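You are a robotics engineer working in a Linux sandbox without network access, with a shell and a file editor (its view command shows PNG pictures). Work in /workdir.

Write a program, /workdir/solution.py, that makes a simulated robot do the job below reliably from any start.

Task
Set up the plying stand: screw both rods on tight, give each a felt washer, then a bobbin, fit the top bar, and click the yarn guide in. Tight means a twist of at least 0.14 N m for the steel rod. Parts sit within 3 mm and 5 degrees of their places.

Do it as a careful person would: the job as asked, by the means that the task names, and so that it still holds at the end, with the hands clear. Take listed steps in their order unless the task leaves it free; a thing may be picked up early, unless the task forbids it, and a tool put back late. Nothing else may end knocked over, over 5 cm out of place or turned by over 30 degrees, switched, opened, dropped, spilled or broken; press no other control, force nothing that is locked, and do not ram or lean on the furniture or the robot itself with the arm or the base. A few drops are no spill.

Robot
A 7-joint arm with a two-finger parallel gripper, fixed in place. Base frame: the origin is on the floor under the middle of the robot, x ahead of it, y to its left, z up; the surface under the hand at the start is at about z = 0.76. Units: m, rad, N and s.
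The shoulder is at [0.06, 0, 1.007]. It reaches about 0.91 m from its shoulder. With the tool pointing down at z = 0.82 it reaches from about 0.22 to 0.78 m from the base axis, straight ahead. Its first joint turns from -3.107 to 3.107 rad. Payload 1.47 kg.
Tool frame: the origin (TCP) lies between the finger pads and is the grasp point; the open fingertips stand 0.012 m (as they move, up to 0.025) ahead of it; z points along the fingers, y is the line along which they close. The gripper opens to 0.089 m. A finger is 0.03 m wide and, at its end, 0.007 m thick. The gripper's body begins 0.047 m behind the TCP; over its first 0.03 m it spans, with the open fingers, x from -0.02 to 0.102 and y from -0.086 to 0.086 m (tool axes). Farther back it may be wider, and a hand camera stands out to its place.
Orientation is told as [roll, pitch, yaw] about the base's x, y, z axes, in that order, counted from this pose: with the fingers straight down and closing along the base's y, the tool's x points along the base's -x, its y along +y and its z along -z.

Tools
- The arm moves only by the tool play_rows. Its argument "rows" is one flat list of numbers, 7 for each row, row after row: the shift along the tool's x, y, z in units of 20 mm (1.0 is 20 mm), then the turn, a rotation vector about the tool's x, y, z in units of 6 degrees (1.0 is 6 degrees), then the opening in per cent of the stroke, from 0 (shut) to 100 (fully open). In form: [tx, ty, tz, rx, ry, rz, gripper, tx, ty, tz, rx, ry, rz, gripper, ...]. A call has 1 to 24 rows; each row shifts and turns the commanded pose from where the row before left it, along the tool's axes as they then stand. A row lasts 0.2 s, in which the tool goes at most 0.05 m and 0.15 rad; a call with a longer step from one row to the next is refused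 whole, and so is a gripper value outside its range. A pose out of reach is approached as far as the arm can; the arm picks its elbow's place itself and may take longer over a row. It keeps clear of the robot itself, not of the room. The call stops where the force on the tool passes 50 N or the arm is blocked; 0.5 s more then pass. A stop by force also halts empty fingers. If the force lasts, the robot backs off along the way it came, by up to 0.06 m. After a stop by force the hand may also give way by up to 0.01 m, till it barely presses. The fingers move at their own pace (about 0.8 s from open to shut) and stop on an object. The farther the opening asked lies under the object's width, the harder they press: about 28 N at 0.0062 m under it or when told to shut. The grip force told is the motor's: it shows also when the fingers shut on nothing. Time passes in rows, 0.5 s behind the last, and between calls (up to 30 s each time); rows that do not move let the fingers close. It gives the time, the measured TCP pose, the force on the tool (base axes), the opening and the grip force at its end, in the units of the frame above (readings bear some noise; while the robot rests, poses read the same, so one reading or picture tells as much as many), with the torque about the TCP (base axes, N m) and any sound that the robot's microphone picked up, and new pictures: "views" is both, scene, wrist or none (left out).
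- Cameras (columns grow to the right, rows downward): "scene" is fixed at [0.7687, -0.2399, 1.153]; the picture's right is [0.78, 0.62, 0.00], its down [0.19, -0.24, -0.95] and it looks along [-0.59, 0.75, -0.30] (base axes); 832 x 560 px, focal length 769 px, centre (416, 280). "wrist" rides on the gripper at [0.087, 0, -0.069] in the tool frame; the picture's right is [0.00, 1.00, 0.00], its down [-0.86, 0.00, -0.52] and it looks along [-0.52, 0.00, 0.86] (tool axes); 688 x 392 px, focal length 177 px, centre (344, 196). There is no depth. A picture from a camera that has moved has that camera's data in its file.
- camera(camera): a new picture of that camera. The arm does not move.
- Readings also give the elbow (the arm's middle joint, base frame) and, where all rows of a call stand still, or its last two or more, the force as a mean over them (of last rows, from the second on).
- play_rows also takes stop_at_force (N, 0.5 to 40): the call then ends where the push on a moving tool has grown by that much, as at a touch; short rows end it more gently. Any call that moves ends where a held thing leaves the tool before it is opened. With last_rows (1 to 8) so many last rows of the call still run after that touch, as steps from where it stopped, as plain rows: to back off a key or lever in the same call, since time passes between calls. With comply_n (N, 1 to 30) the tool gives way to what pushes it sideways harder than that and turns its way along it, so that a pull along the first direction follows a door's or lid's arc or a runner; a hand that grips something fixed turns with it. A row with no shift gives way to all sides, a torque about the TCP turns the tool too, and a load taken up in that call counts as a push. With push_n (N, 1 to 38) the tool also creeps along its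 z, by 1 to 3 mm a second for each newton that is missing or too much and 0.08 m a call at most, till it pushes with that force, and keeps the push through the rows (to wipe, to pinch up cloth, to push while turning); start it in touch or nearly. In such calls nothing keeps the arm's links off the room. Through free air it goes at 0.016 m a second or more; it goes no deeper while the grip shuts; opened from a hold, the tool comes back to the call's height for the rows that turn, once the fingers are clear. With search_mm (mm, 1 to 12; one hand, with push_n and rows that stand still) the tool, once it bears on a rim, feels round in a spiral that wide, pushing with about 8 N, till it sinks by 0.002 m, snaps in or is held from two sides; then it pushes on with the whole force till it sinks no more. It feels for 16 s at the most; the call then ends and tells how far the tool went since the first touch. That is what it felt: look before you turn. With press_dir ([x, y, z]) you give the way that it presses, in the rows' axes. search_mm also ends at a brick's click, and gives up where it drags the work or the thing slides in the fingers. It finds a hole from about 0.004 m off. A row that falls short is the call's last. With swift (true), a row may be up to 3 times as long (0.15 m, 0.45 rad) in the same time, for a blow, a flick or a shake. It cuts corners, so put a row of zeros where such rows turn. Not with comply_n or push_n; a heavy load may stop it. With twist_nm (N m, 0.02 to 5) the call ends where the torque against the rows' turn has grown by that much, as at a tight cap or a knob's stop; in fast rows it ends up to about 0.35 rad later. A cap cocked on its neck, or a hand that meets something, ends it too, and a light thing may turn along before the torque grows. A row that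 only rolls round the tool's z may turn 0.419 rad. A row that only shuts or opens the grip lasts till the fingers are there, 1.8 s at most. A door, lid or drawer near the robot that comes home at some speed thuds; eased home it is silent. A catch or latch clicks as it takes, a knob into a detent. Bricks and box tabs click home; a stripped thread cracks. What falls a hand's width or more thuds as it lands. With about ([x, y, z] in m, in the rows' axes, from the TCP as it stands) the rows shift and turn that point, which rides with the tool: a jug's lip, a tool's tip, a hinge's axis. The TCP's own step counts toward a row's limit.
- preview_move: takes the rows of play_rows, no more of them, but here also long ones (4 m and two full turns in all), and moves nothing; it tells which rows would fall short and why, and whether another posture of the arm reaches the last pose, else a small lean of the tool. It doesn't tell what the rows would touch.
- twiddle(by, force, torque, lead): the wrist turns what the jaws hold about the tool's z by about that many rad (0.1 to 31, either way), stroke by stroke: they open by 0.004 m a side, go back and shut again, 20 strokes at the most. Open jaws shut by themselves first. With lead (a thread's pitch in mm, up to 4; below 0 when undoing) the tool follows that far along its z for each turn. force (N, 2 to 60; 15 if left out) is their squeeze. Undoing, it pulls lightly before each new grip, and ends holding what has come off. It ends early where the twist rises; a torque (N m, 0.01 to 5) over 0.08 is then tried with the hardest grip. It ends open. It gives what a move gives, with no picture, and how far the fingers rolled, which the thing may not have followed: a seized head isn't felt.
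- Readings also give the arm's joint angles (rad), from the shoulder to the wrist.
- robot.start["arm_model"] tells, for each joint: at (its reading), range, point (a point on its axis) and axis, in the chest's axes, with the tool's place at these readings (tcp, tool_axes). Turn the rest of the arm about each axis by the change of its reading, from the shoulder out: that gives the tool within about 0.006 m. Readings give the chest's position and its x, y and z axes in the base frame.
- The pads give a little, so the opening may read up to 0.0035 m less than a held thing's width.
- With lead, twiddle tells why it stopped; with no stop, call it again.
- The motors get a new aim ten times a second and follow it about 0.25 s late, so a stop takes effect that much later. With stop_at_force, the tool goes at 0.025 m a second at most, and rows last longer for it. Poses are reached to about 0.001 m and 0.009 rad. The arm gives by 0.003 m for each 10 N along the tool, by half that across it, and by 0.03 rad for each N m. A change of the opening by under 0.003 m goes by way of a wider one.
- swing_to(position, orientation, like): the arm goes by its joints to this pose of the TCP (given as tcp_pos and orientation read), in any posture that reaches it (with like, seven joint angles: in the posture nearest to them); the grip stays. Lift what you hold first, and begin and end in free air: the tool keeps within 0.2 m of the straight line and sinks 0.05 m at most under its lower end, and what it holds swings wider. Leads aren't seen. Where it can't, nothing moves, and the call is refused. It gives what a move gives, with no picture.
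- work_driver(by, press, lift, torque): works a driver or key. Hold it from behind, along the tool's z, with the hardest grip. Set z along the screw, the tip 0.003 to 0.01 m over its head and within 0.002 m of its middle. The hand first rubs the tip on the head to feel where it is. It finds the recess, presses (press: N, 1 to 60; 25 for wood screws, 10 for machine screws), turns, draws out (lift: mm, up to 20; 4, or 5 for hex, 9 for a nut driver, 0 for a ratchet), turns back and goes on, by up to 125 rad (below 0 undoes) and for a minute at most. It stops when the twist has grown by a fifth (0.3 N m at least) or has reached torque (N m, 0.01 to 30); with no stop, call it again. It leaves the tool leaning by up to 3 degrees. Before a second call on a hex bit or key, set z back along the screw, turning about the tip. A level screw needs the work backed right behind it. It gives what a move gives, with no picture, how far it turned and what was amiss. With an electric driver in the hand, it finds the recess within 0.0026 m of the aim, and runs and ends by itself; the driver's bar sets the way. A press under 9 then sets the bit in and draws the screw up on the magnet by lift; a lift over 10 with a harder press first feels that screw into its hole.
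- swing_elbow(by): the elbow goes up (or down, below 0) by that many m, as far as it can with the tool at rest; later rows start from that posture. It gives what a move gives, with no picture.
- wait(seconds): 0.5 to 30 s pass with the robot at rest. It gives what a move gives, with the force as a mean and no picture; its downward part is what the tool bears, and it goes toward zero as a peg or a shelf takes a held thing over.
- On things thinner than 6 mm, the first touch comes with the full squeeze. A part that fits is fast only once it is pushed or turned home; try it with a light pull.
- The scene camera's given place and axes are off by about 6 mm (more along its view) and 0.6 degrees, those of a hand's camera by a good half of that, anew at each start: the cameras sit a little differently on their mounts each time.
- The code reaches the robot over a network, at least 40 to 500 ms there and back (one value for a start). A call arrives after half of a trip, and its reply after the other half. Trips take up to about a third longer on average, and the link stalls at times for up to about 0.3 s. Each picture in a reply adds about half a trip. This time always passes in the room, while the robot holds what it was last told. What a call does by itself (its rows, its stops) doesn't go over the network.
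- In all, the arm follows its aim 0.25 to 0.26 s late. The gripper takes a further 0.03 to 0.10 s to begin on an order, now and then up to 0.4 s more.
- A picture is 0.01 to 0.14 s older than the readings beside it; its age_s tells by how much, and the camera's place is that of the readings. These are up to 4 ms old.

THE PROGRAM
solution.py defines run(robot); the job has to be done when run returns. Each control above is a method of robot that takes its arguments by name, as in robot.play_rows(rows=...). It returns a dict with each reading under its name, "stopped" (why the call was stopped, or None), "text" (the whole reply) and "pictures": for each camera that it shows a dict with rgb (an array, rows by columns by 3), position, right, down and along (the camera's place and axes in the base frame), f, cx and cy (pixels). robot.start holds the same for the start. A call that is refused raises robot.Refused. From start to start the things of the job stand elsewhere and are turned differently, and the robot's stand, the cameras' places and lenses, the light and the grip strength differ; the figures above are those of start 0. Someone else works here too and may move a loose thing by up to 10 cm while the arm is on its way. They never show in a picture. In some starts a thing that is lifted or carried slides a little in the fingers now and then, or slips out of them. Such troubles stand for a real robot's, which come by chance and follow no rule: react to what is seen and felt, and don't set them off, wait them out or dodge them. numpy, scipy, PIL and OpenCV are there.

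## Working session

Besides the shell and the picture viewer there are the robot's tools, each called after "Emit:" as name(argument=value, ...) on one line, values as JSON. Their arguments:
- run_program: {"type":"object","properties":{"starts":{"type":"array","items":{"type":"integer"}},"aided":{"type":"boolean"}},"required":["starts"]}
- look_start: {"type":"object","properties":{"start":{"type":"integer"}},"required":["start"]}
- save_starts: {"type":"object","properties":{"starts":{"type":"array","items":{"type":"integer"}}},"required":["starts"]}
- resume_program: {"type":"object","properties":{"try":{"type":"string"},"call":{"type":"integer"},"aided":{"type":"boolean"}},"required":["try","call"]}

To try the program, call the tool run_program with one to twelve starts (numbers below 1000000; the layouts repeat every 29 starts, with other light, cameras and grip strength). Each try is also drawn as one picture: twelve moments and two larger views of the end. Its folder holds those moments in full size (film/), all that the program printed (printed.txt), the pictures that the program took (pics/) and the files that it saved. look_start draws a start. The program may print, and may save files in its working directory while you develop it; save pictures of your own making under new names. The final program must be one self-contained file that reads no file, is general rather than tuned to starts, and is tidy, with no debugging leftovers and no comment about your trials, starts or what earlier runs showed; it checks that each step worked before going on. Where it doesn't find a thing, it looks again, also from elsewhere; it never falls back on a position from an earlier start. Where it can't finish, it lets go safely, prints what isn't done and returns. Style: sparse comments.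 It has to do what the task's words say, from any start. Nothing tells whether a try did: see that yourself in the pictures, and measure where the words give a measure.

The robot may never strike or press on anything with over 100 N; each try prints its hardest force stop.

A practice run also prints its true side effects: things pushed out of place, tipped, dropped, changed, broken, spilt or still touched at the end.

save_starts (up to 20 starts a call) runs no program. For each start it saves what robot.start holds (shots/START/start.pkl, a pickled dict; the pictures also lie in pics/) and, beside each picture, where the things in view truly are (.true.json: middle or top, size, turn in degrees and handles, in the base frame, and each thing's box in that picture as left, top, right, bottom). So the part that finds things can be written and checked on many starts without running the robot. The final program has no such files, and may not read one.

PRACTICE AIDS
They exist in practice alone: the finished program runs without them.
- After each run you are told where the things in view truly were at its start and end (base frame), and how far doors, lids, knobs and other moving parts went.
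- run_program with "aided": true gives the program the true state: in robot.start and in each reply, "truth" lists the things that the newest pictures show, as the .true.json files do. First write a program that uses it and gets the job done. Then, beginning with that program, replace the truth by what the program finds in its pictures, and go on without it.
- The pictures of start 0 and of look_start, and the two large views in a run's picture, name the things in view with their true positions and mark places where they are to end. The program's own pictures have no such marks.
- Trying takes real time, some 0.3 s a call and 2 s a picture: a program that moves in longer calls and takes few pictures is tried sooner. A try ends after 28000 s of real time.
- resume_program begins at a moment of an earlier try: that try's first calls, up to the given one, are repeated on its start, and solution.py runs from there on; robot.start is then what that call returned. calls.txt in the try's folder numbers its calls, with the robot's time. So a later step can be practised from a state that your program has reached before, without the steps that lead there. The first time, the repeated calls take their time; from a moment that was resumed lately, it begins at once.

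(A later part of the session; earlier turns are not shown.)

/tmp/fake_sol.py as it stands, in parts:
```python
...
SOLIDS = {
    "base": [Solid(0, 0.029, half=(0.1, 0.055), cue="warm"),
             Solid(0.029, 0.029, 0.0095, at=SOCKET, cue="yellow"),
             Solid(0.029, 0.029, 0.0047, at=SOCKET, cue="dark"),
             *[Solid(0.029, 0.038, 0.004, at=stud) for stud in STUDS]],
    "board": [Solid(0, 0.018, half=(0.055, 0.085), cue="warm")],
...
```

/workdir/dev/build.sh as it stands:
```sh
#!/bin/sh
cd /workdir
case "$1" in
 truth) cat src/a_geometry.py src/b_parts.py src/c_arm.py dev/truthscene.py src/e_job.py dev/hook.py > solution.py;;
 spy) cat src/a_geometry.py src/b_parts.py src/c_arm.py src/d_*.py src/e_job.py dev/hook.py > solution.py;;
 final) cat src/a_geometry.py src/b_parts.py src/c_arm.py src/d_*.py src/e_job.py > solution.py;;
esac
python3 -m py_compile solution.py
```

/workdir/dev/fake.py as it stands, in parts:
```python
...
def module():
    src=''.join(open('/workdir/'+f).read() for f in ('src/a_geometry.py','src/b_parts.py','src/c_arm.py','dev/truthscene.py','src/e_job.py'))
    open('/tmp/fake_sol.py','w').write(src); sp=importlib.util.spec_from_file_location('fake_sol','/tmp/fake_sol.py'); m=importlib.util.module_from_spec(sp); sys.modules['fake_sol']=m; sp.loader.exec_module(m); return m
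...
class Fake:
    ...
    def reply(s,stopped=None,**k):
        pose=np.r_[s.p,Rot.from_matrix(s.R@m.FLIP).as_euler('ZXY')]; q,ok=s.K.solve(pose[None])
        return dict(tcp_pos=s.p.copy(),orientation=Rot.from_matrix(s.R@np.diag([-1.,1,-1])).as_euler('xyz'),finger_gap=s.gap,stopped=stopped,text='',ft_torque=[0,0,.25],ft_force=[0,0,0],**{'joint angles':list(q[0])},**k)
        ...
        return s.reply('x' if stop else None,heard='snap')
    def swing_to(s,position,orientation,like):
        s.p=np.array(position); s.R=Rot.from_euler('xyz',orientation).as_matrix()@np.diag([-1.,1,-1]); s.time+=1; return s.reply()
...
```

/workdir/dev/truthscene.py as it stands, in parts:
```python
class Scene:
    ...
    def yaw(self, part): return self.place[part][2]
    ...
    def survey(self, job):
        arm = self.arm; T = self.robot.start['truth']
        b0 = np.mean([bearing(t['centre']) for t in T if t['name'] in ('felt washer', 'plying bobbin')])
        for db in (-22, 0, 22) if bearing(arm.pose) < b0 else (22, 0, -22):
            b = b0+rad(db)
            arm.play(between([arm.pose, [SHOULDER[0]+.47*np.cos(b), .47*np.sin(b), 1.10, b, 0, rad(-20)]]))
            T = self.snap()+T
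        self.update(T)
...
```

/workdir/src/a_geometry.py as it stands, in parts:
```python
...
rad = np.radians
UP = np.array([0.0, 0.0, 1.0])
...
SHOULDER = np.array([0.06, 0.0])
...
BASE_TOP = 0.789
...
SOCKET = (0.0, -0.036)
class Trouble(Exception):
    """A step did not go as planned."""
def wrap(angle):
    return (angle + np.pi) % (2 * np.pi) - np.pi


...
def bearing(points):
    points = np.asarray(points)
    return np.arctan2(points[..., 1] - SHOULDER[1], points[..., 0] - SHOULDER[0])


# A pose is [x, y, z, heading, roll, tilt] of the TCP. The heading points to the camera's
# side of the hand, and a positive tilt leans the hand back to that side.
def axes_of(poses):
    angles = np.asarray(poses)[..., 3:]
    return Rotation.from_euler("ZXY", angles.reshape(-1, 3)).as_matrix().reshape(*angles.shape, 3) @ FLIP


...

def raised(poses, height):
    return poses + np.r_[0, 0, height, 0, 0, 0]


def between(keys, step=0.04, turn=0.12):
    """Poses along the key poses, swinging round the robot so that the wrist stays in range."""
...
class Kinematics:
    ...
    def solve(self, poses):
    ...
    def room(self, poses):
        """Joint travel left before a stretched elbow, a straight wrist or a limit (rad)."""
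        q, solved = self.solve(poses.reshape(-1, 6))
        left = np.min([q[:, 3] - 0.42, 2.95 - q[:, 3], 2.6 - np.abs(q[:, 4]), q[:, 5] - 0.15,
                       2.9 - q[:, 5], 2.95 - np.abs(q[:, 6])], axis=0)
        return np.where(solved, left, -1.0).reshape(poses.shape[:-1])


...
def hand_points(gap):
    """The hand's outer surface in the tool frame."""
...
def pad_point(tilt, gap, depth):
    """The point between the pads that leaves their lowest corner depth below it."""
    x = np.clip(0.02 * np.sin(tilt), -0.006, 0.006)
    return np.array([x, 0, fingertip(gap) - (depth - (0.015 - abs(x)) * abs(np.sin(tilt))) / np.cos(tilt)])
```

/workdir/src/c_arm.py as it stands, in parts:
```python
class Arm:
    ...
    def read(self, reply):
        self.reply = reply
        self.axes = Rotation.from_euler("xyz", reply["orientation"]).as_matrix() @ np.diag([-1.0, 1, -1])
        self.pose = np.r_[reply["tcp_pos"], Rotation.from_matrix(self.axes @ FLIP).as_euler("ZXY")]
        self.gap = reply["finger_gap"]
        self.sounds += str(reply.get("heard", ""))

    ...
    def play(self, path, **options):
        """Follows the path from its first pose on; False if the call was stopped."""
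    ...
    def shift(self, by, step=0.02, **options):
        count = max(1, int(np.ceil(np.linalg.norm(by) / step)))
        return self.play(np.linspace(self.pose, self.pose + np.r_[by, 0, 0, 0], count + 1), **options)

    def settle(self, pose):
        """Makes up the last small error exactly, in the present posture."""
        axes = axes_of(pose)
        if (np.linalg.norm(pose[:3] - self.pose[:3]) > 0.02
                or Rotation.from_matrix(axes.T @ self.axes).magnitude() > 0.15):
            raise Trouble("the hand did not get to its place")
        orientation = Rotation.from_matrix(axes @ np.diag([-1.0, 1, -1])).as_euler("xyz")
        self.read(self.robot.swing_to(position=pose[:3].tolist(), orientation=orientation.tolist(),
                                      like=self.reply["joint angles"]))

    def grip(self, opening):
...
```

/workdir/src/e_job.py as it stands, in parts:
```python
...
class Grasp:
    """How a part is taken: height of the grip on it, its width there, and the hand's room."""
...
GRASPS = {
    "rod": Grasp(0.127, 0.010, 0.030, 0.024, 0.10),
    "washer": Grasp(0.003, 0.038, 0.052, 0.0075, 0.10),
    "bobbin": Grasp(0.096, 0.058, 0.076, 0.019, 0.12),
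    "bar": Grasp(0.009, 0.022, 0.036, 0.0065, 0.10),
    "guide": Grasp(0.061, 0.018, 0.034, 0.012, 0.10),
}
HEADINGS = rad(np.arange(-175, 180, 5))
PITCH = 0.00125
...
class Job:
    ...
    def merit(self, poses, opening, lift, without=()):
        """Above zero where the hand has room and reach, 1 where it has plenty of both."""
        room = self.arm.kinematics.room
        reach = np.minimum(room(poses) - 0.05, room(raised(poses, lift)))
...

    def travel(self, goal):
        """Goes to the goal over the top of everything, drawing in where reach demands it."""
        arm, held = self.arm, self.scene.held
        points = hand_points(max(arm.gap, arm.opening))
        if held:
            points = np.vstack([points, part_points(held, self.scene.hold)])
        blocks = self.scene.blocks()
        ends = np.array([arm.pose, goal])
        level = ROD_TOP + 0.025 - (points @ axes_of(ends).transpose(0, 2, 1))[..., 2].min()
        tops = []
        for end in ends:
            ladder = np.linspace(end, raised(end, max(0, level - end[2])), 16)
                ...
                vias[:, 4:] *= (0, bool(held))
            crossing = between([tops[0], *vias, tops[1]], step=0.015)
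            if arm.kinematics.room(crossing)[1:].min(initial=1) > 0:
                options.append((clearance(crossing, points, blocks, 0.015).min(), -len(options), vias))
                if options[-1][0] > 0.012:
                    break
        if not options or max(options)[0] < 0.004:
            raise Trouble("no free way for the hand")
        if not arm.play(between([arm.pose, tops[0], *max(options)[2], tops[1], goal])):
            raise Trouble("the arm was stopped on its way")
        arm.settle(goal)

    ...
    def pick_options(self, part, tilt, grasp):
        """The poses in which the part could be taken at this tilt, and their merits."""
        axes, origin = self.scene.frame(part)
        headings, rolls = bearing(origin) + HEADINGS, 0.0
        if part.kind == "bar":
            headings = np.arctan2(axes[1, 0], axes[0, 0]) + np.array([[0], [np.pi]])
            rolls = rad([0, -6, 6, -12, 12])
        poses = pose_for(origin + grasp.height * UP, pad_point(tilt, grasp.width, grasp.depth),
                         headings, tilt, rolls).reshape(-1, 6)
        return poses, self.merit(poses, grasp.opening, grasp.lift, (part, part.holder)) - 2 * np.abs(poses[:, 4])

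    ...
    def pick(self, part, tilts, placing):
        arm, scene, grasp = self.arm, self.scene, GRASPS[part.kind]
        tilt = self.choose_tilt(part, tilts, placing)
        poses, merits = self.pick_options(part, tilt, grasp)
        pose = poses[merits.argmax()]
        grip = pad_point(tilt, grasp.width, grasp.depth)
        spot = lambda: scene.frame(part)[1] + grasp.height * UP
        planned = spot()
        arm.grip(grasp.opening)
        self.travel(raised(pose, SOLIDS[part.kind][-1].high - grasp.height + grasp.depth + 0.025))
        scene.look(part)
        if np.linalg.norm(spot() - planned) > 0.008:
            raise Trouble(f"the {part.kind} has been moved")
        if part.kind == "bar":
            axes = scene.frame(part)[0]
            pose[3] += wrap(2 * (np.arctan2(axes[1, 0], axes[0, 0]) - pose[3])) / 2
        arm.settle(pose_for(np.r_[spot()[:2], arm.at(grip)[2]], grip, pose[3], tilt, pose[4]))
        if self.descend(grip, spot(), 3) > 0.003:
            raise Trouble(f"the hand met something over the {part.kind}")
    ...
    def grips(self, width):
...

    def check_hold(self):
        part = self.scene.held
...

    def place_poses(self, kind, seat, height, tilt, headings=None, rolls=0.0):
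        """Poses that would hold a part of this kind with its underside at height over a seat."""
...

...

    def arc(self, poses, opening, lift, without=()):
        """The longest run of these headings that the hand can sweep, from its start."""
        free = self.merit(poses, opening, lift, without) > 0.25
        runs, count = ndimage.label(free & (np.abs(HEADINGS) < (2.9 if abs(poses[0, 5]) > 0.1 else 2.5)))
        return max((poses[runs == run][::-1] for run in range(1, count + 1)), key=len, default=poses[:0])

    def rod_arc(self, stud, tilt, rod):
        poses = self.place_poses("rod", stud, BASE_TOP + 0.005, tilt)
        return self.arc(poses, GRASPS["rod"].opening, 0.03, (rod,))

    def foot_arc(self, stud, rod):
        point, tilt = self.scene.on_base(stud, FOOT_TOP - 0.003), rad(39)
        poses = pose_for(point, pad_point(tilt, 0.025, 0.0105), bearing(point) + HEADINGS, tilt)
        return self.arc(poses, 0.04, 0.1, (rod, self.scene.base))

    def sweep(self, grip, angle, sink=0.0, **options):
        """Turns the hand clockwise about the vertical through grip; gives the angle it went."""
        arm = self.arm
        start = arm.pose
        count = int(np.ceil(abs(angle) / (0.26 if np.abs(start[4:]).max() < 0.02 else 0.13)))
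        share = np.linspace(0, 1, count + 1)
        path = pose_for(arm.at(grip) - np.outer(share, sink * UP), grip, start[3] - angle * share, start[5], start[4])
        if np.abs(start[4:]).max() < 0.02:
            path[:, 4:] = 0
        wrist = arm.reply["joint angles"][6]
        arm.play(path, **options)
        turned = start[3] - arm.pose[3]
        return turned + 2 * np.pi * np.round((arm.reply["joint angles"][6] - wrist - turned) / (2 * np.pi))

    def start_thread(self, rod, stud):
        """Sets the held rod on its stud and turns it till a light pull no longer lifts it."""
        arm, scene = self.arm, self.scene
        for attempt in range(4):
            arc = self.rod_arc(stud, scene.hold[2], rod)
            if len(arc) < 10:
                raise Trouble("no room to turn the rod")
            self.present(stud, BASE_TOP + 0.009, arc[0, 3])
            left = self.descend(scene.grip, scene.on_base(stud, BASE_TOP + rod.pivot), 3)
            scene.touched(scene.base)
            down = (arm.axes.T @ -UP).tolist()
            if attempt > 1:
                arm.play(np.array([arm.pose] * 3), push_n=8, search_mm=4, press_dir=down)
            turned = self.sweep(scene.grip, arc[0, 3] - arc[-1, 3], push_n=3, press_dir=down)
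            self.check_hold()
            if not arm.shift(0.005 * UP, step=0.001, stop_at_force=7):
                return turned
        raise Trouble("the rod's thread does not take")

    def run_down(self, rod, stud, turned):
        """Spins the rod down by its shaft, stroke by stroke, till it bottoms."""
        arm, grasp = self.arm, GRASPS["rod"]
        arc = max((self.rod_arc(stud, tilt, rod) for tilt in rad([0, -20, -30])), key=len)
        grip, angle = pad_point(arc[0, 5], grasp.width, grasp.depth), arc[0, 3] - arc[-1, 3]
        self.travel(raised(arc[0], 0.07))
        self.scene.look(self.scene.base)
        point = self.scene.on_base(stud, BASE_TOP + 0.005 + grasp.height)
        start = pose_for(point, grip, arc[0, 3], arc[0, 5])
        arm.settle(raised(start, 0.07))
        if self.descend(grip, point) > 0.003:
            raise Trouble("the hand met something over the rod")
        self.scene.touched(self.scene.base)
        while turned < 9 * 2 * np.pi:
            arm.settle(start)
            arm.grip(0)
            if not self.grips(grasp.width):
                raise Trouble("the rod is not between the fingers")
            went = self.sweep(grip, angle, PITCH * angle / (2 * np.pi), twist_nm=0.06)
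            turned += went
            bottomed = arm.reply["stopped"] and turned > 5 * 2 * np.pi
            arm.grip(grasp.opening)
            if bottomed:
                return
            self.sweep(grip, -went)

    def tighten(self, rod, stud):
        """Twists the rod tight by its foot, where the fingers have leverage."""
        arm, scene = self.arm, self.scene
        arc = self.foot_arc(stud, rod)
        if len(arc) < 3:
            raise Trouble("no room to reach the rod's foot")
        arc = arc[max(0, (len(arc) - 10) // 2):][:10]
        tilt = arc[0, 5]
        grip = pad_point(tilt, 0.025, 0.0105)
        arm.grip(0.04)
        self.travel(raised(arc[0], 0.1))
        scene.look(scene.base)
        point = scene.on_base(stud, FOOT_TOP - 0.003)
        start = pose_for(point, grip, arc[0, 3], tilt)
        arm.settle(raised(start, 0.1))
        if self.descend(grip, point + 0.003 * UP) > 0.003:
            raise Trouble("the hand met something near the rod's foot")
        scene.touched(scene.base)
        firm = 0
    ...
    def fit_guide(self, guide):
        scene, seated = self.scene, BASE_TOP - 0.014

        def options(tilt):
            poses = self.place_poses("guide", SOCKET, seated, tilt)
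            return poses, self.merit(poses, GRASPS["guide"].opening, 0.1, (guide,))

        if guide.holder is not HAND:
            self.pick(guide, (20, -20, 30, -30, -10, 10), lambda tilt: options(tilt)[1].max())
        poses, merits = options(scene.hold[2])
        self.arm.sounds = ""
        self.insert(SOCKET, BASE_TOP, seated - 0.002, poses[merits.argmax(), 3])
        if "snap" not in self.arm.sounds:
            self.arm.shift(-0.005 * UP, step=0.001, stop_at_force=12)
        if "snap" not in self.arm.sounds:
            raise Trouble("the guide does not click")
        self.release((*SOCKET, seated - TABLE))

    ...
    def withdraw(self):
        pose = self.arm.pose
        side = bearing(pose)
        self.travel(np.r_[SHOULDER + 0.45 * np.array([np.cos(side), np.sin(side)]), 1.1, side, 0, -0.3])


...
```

View /workdir/v/g.png

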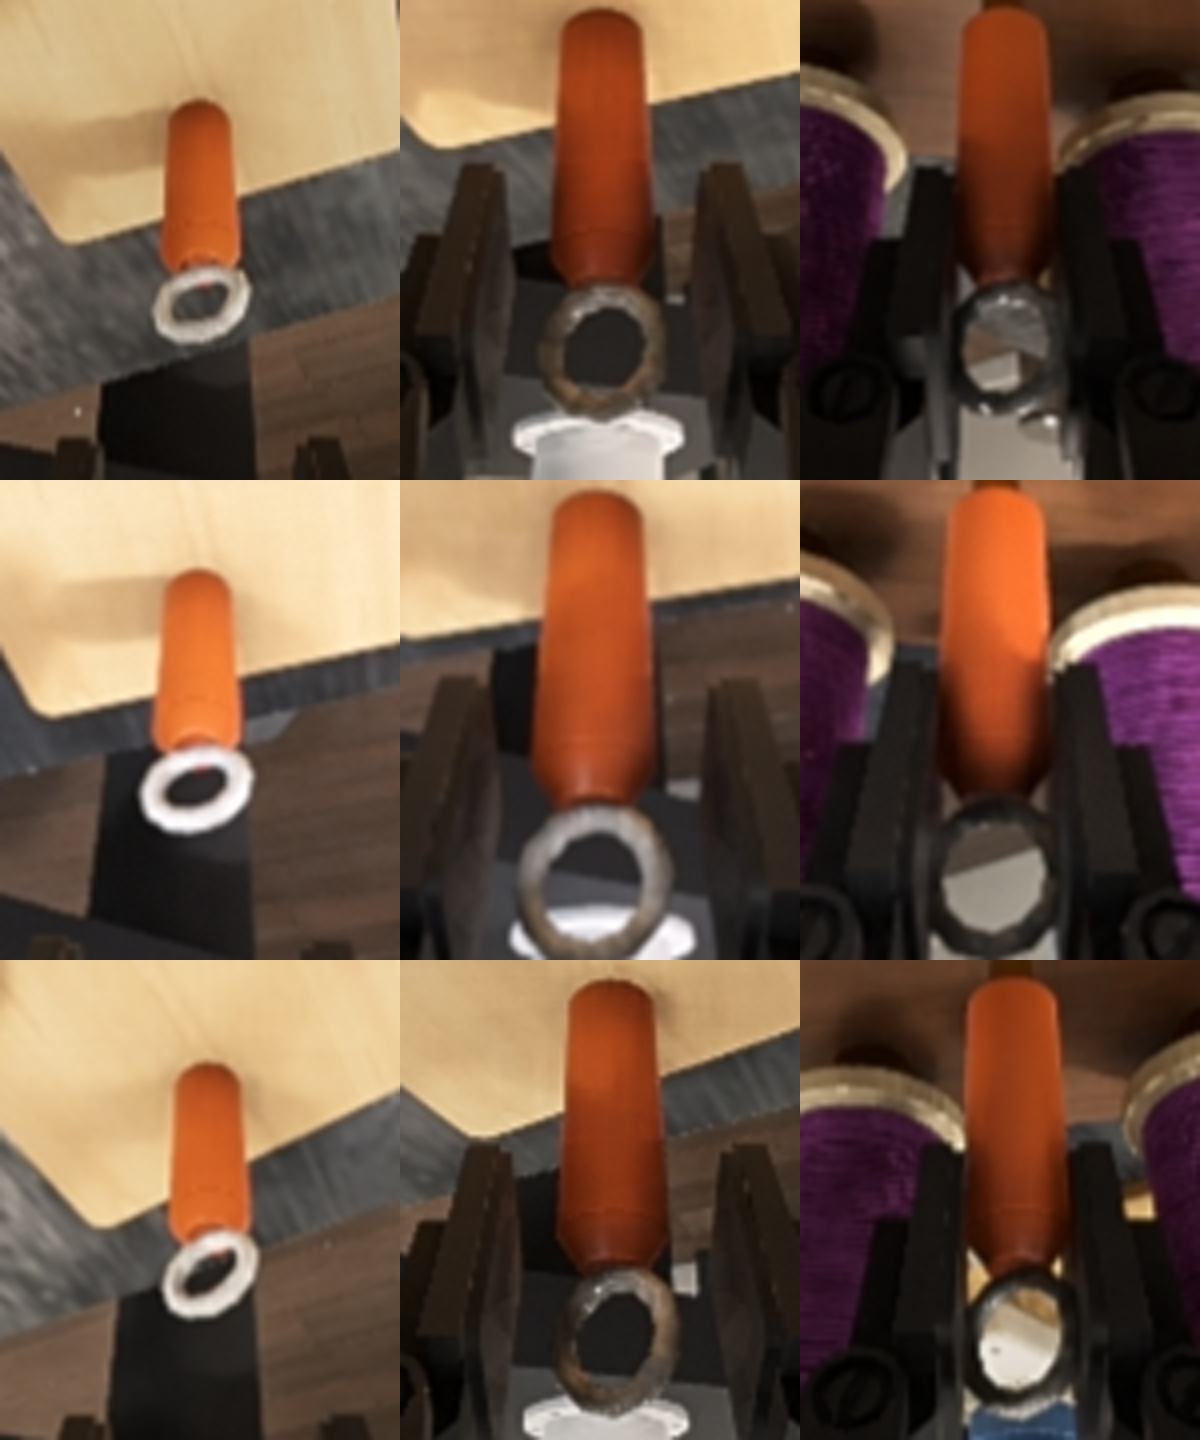

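```bash
cd /workdir && python3 - <<'E'
p='src/c_arm.py'; s=open(p).read()
s=s.replace('''        orientation = Rotation.from_matrix(axes @ np.diag([-1.0, 1, -1])).as_euler("xyz")
        self.read(self.robot.swing_to(position=pose[:3].tolist(), orientation=orientation.tolist(),
                                      like=self.reply["joint angles"]))
''','''        self.swing(pose, self.reply["joint angles"])

    def swing(self, pose, like):
        orientation = Rotation.from_matrix(axes_of(pose) @ np.diag([-1.0, 1, -1])).as_euler("xyz")
        self.read(self.robot.swing_to(position=pose[:3].tolist(), orientation=orientation.tolist(), like=list(like)))
''').replace('''        axes = axes_of(pose)
        if (np.linalg.norm(pose[:3] - self.pose[:3]) > 0.02
                or Rotation.from_matrix(axes.T @ self.axes).magnitude() > 0.15):''','''        if (np.linalg.norm(pose[:3] - self.pose[:3]) > 0.02
                or Rotation.from_matrix(axes_of(pose).T @ self.axes).magnitude() > 0.15):''')
open(p,'w').write(s)

p='src/a_geometry.py'; s=open(p).read()
s=s.replace('''# A pose is''','''def lookout(side, radius=0.47, height=1.1, tilt=-0.35):
    """A pose high over the table, at this bearing, from which the hand camera sees the work."""
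    return np.r_[SHOULDER + radius * np.array([np.cos(side), np.sin(side)]), height, side, 0, tilt]


# A pose is''')
s=s.replace('''def raised(''','''def swivel(poses):
    """The heading as the wrist has it: counted from straight away from the robot."""
    return wrap(poses[..., 3] - bearing(poses))


def raised(''')
open(p,'w').write(s)

p='dev/truthscene.py'; s=open(p).read()
s=s.replace('''        for db in (-22, 0, 22) if bearing(arm.pose) < b0 else (22, 0, -22):
            b = b0+rad(db)
            arm.play(between([arm.pose, [SHOULDER[0]+.47*np.cos(b), .47*np.sin(b), 1.10, b, 0, rad(-20)]]))
''','''        for db in (-22, 0, 22) if bearing(arm.pose) < b0 else (22, 0, -22):
            pose = lookout(b0+rad(db))
            arm.swing(pose, arm.kinematics.solve(pose[None])[0][0].tolist())
''')
open(p,'w').write(s)

p='src/e_job.py'; s=open(p).read()
s=s.replace('"guide": Grasp(0.061, 0.018, 0.034, 0.012, 0.10)','"guide": Grasp(0.0815, 0.021, 0.036, 0.011, 0.07)')
s=s.replace('''    def travel(self, goal):''','''    def travel(self, goal, opening=None):''')
s=s.replace('hand_points(max(arm.gap, arm.opening))','hand_points(max(arm.gap, opening or 0))')
s=s.replace('''        if not arm.play(between([arm.pose, tops[0], *max(options)[2], tops[1], goal])):
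            raise Trouble("the arm was stopped on its way")
''','''        vias = max(options)[2]
        clear = arm.play(between([arm.pose, tops[0], vias[0]]))
        arm.opening = opening or arm.opening
        if not (clear and arm.play(between([arm.pose, vias[1], tops[1], goal]))):
            raise Trouble("the arm was stopped on its way")
''')
s=s.replace('''        if part.kind == "bar":
            headings = np.arctan2(axes[1, 0], axes[0, 0]) + np.array([[0], [np.pi]])
            rolls = rad([0, -6, 6, -12, 12])
''','''        if part.kind == "bar":
            headings = np.arctan2(axes[1, 0], axes[0, 0]) + np.array([[0], [np.pi]])
            rolls = rad([0, -6, 6, -12, 12])
        if part.kind == "guide":
            headings = np.arctan2(axes[1, 1], axes[0, 1]) + np.array([0, np.pi])
''')
s=s.replace('''        arm.grip(grasp.opening)
        self.travel(raised(pose, SOLIDS[part.kind][-1].high - grasp.height + grasp.depth + 0.025))
''','''        self.travel(raised(pose, SOLIDS[part.kind][-1].high - grasp.height + grasp.depth + 0.025), grasp.opening)
''')
a=s.index('    def arc(self'); b=s.index('    def foot_arc')
s=s[:a]+'''    def arc(self, poses, opening, lift, without=()):
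        """The longest run of these headings that the hand can sweep, from its start."""
        free = self.merit(poses, opening, lift, without) > 0.25
        runs, count = ndimage.label(free & (np.abs(HEADINGS) < 2.5))
        return max((poses[runs == run][::-1] for run in range(1, count + 1)), key=len, default=poses[:0])

    def rod_arc(self, stud, tilt, rod):
        poses = self.place_poses("rod", stud, BASE_TOP + 0.005, tilt)
        arc = self.arc(poses, GRASPS["rod"].opening, 0.03, (rod,))
        return arc if len(arc) and self.arm.kinematics.room(raised(self.door(arc), 0.07)) > 0.03 else arc[:0]

    def door(self, arc):
        """The pose of the arc in which the hand rises most easily."""
        return arc[np.abs(swivel(arc)).argmin()]

'''+s[b:]
s=s.replace('''            if not arm.shift(0.005 * UP, step=0.001, stop_at_force=7):
                return turned
        raise Trouble("the rod's thread does not take")
''','''            if self.holds_fast():
                return turned
        raise Trouble("the rod's thread does not take")

    def holds_fast(self):
        """Whether a light pull fails to lift the held rod."""
        arm, start = self.arm, self.arm.pose[2]
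        for _ in range(8):
            if not arm.shift(0.003 * UP, step=0.001, stop_at_force=7) or arm.reply["ft_force"][2] < -4.5:
                self.check_hold()
                return True
            if arm.pose[2] > start + 0.003:
                break
        return False
''')
a=s.index('    def run_down(self'); b=s.index('    def tighten(self')
s=s[:a]+'''    def run_down(self, rod, stud, turned):
        """Spins the rod down by its shaft, stroke by stroke, till it bottoms."""
        arm, grasp = self.arm, GRASPS["rod"]
        arcs = [self.rod_arc(stud, tilt, rod) for tilt in rad([0, -20, -30, arm.pose[5]])]
        arc = arcs[np.argmax([len(arc) * speed for arc, speed in zip(arcs, (2, 1, 1, 1))])]
        door, angle = self.door(arc), arc[0, 3] - arc[-1, 3]
        grip = pad_point(door[5], grasp.width, grasp.depth)
        if abs(door[5] - arm.pose[5]) > 0.05:
            self.sweep(grip, swivel(arm.pose) - swivel(door))
            arm.play(between([arm.pose, door]))
        while turned < 9 * 2 * np.pi:
            self.sweep(grip, swivel(arm.pose) - swivel(arc[0]))
            arm.settle(arc[0])
            arm.grip(0)
            if not self.grips(grasp.width):
                raise Trouble("the rod is not between the fingers")
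            turned += self.sweep(grip, angle, PITCH * angle / (2 * np.pi), twist_nm=0.06)
            bottomed = arm.reply["stopped"] and turned > 5 * 2 * np.pi
            arm.grip(grasp.opening)
            if bottomed:
                break
        if arm.kinematics.room(raised(arm.pose, 0.07)) < 0.03:
            self.sweep(grip, swivel(arm.pose) - swivel(door))

'''+s[b:]
s=s.replace("for tilt in rad([0, -20, -30, arm.pose[5]])]","for tilt in (0, rad(-20), rad(-30), arm.pose[5])]")
s=s.replace('''        arm.grip(0.04)
        self.travel(raised(arc[0], 0.1))''','''        self.travel(raised(arc[0], 0.1), 0.04)''')
s=s.replace('''        count = int(np.ceil(abs(angle) / (0.26 if np.abs(start[4:]).max() < 0.02 else 0.13)))''','''        count = 1 + int(abs(angle) / (0.13 if np.abs(start[4:]).max() > 0.02 else 0.4 if arm.opening else 0.26))''')
s=s.replace('''            poses = self.place_poses("guide", SOCKET, seated, tilt)
            return poses, self.merit(poses, GRASPS["guide"].opening, 0.1, (guide,))''','''            poses = self.place_poses("guide", SOCKET, seated, tilt, scene.yaw(scene.base) + rad([-90, 90]))
            return poses, self.merit(poses, GRASPS["guide"].opening, 0.04, (guide,))''')
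s=s.replace("(20, -20, 30, -30, -10, 10), lambda","(0, 10, -10, 20, -20, -5), lambda")
s=s.replace('''        pose = self.arm.pose
        side = bearing(pose)
        self.travel(np.r_[SHOULDER + 0.45 * np.array([np.cos(side), np.sin(side)]), 1.1, side, 0, -0.3])''','''        self.travel(lookout(bearing(self.arm.pose)))''')
open(p,'w').write(s)
E
sed -i "s/    def swing_to(s,position,orientation,like):/    def swing_to(s,position,orientation,like):\n        assert isinstance(like,list)/" dev/fake.py
export OMP_NUM_THREADS=1; (python3 dev/fake.py $(seq 0 14) > /tmp/f1.txt 2>&1 &  python3 dev/fake.py $(seq 15 28) > /tmp/f2.txt 2>&1; wait); cat /tmp/f1.txt /tmp/f2.txt | cut -c1-230
```

```text
0 rod0 rod-12 was0 was0 bob-12 bob-20 bar0 gui10 sim 431 cpu 15
1 rod0 rod0 was0 was0 bob0 bob0 bar0 gui10 sim 401 cpu 16
2 rod0 rod0 was0 was0 bob-20 bob-12 bar0 gui-10 sim 427 cpu 12
3 rod-20 Trouble with a rod: no free way for the hand. Trouble with a rod: no free way for the hand. Trouble with a rod: no free way for the hand. sim 204 cpu 5
4 rod0 rod-12 was0 was0 bob0 bob-12 bar0 gui10 sim 434 cpu 9
5 rod0 rod0 was0 was0 bob-12 bob0 bar10 gui10 sim 411 cpu 21
6 rod-12 rod-20 was-12 was0 bob-12 bob-12 bar0 gui-5 Trouble with the yarn guide: no free way for the hand. Trouble with the yarn guide: no free way for the hand. Trouble with the yarn guide: no free way for the hand. sim 420 cpu 
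7 rod0 rod0 was0 was0 bob0 bob0 bar0 gui10 sim 424 cpu 15
8 rod0 rod0 was-12 was-12 bob-12 bob0 bar0 gui-10 sim 443 cpu 18
9 rod0 rod0 was0 was0 bob0 bob-12 bar0 gui10 sim 430 cpu 15
10 rod-20 rod-20 was-12 was0 bob-12 bob0 bar-10 gui10 sim 451 cpu 10
11 rod-20 rod-28 was-12 was-12 bob-20 bob-20 bar0 gui-10 sim 567 cpu 21
12 rod-12 rod-12 was0 was0 bob-12 bob-12 bar0 gui10 sim 440 cpu 13
13 rod-12 rod-12 was-12 was0 bob-12 bob0 bar-30 gui10 sim 429 cpu 11
14 rod0 rod0 was0 was0 bob0 bob0 bar-10 gui10 sim 422 cpu 12
15 rod0 rod0 was0 was-12 bob-12 bob-12 bar0 gui-10 sim 452 cpu 19
16 rod-12 rod-12 was0 was0 bob-12 bob0 bar-10 gui10 sim 449 cpu 14
17 rod-12 rod-12 was0 was0 bob0 bob0 bar-10 gui10 sim 445 cpu 11
18 rod-12 rod-12 was-12 was0 bob-12 bob-28 bar-10 gui10 sim 448 cpu 11
19 rod0 rod0 was0 was0 bob-12 bob0 bar0 gui10 Trouble with the yarn guide: no free way for the hand. Trouble with the yarn guide: no free way for the hand. Trouble with the yarn guide: no free way for the hand. sim 421 cpu 20
20 rod0 rod0 was0 was0 bob0 bob0 bar0 gui10 sim 421 cpu 16
21 rod-20 rod-28 was-20 was-12 bob-20 bob-12 bar-10 gui10 sim 508 cpu 17
22 rod0 rod0 was0 was0 bob0 bob-12 bar0 gui10 sim 463 cpu 16
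23 rod0 rod-12 was0 was0 bob0 bob0 bar0 gui10 sim 451 cpu 16
24 rod0 rod0 was0 was0 bob-12 bob0 bar0 gui10 sim 419 cpu 10
25 rod-12 rod-12 was0 was0 bob-20 bob0 bar-20 gui10 sim 447 cpu 22
26 rod-12 Trouble with a rod: no free way for the hand. Trouble with a rod: no free way for the hand. Trouble with a rod: no free way for the hand. sim 184 cpu 7
27 rod-12 rod-12 was-12 was0 bob-20 bob0 bar0 gui10 sim 533 cpu 12
28 rod0 rod-12 was0 was0 bob0 bob-12 bar0 gui10 sim 430 cpu 16
```

```bash
cd /workdir && dev/build.sh truth
```

```text
(no output)
```

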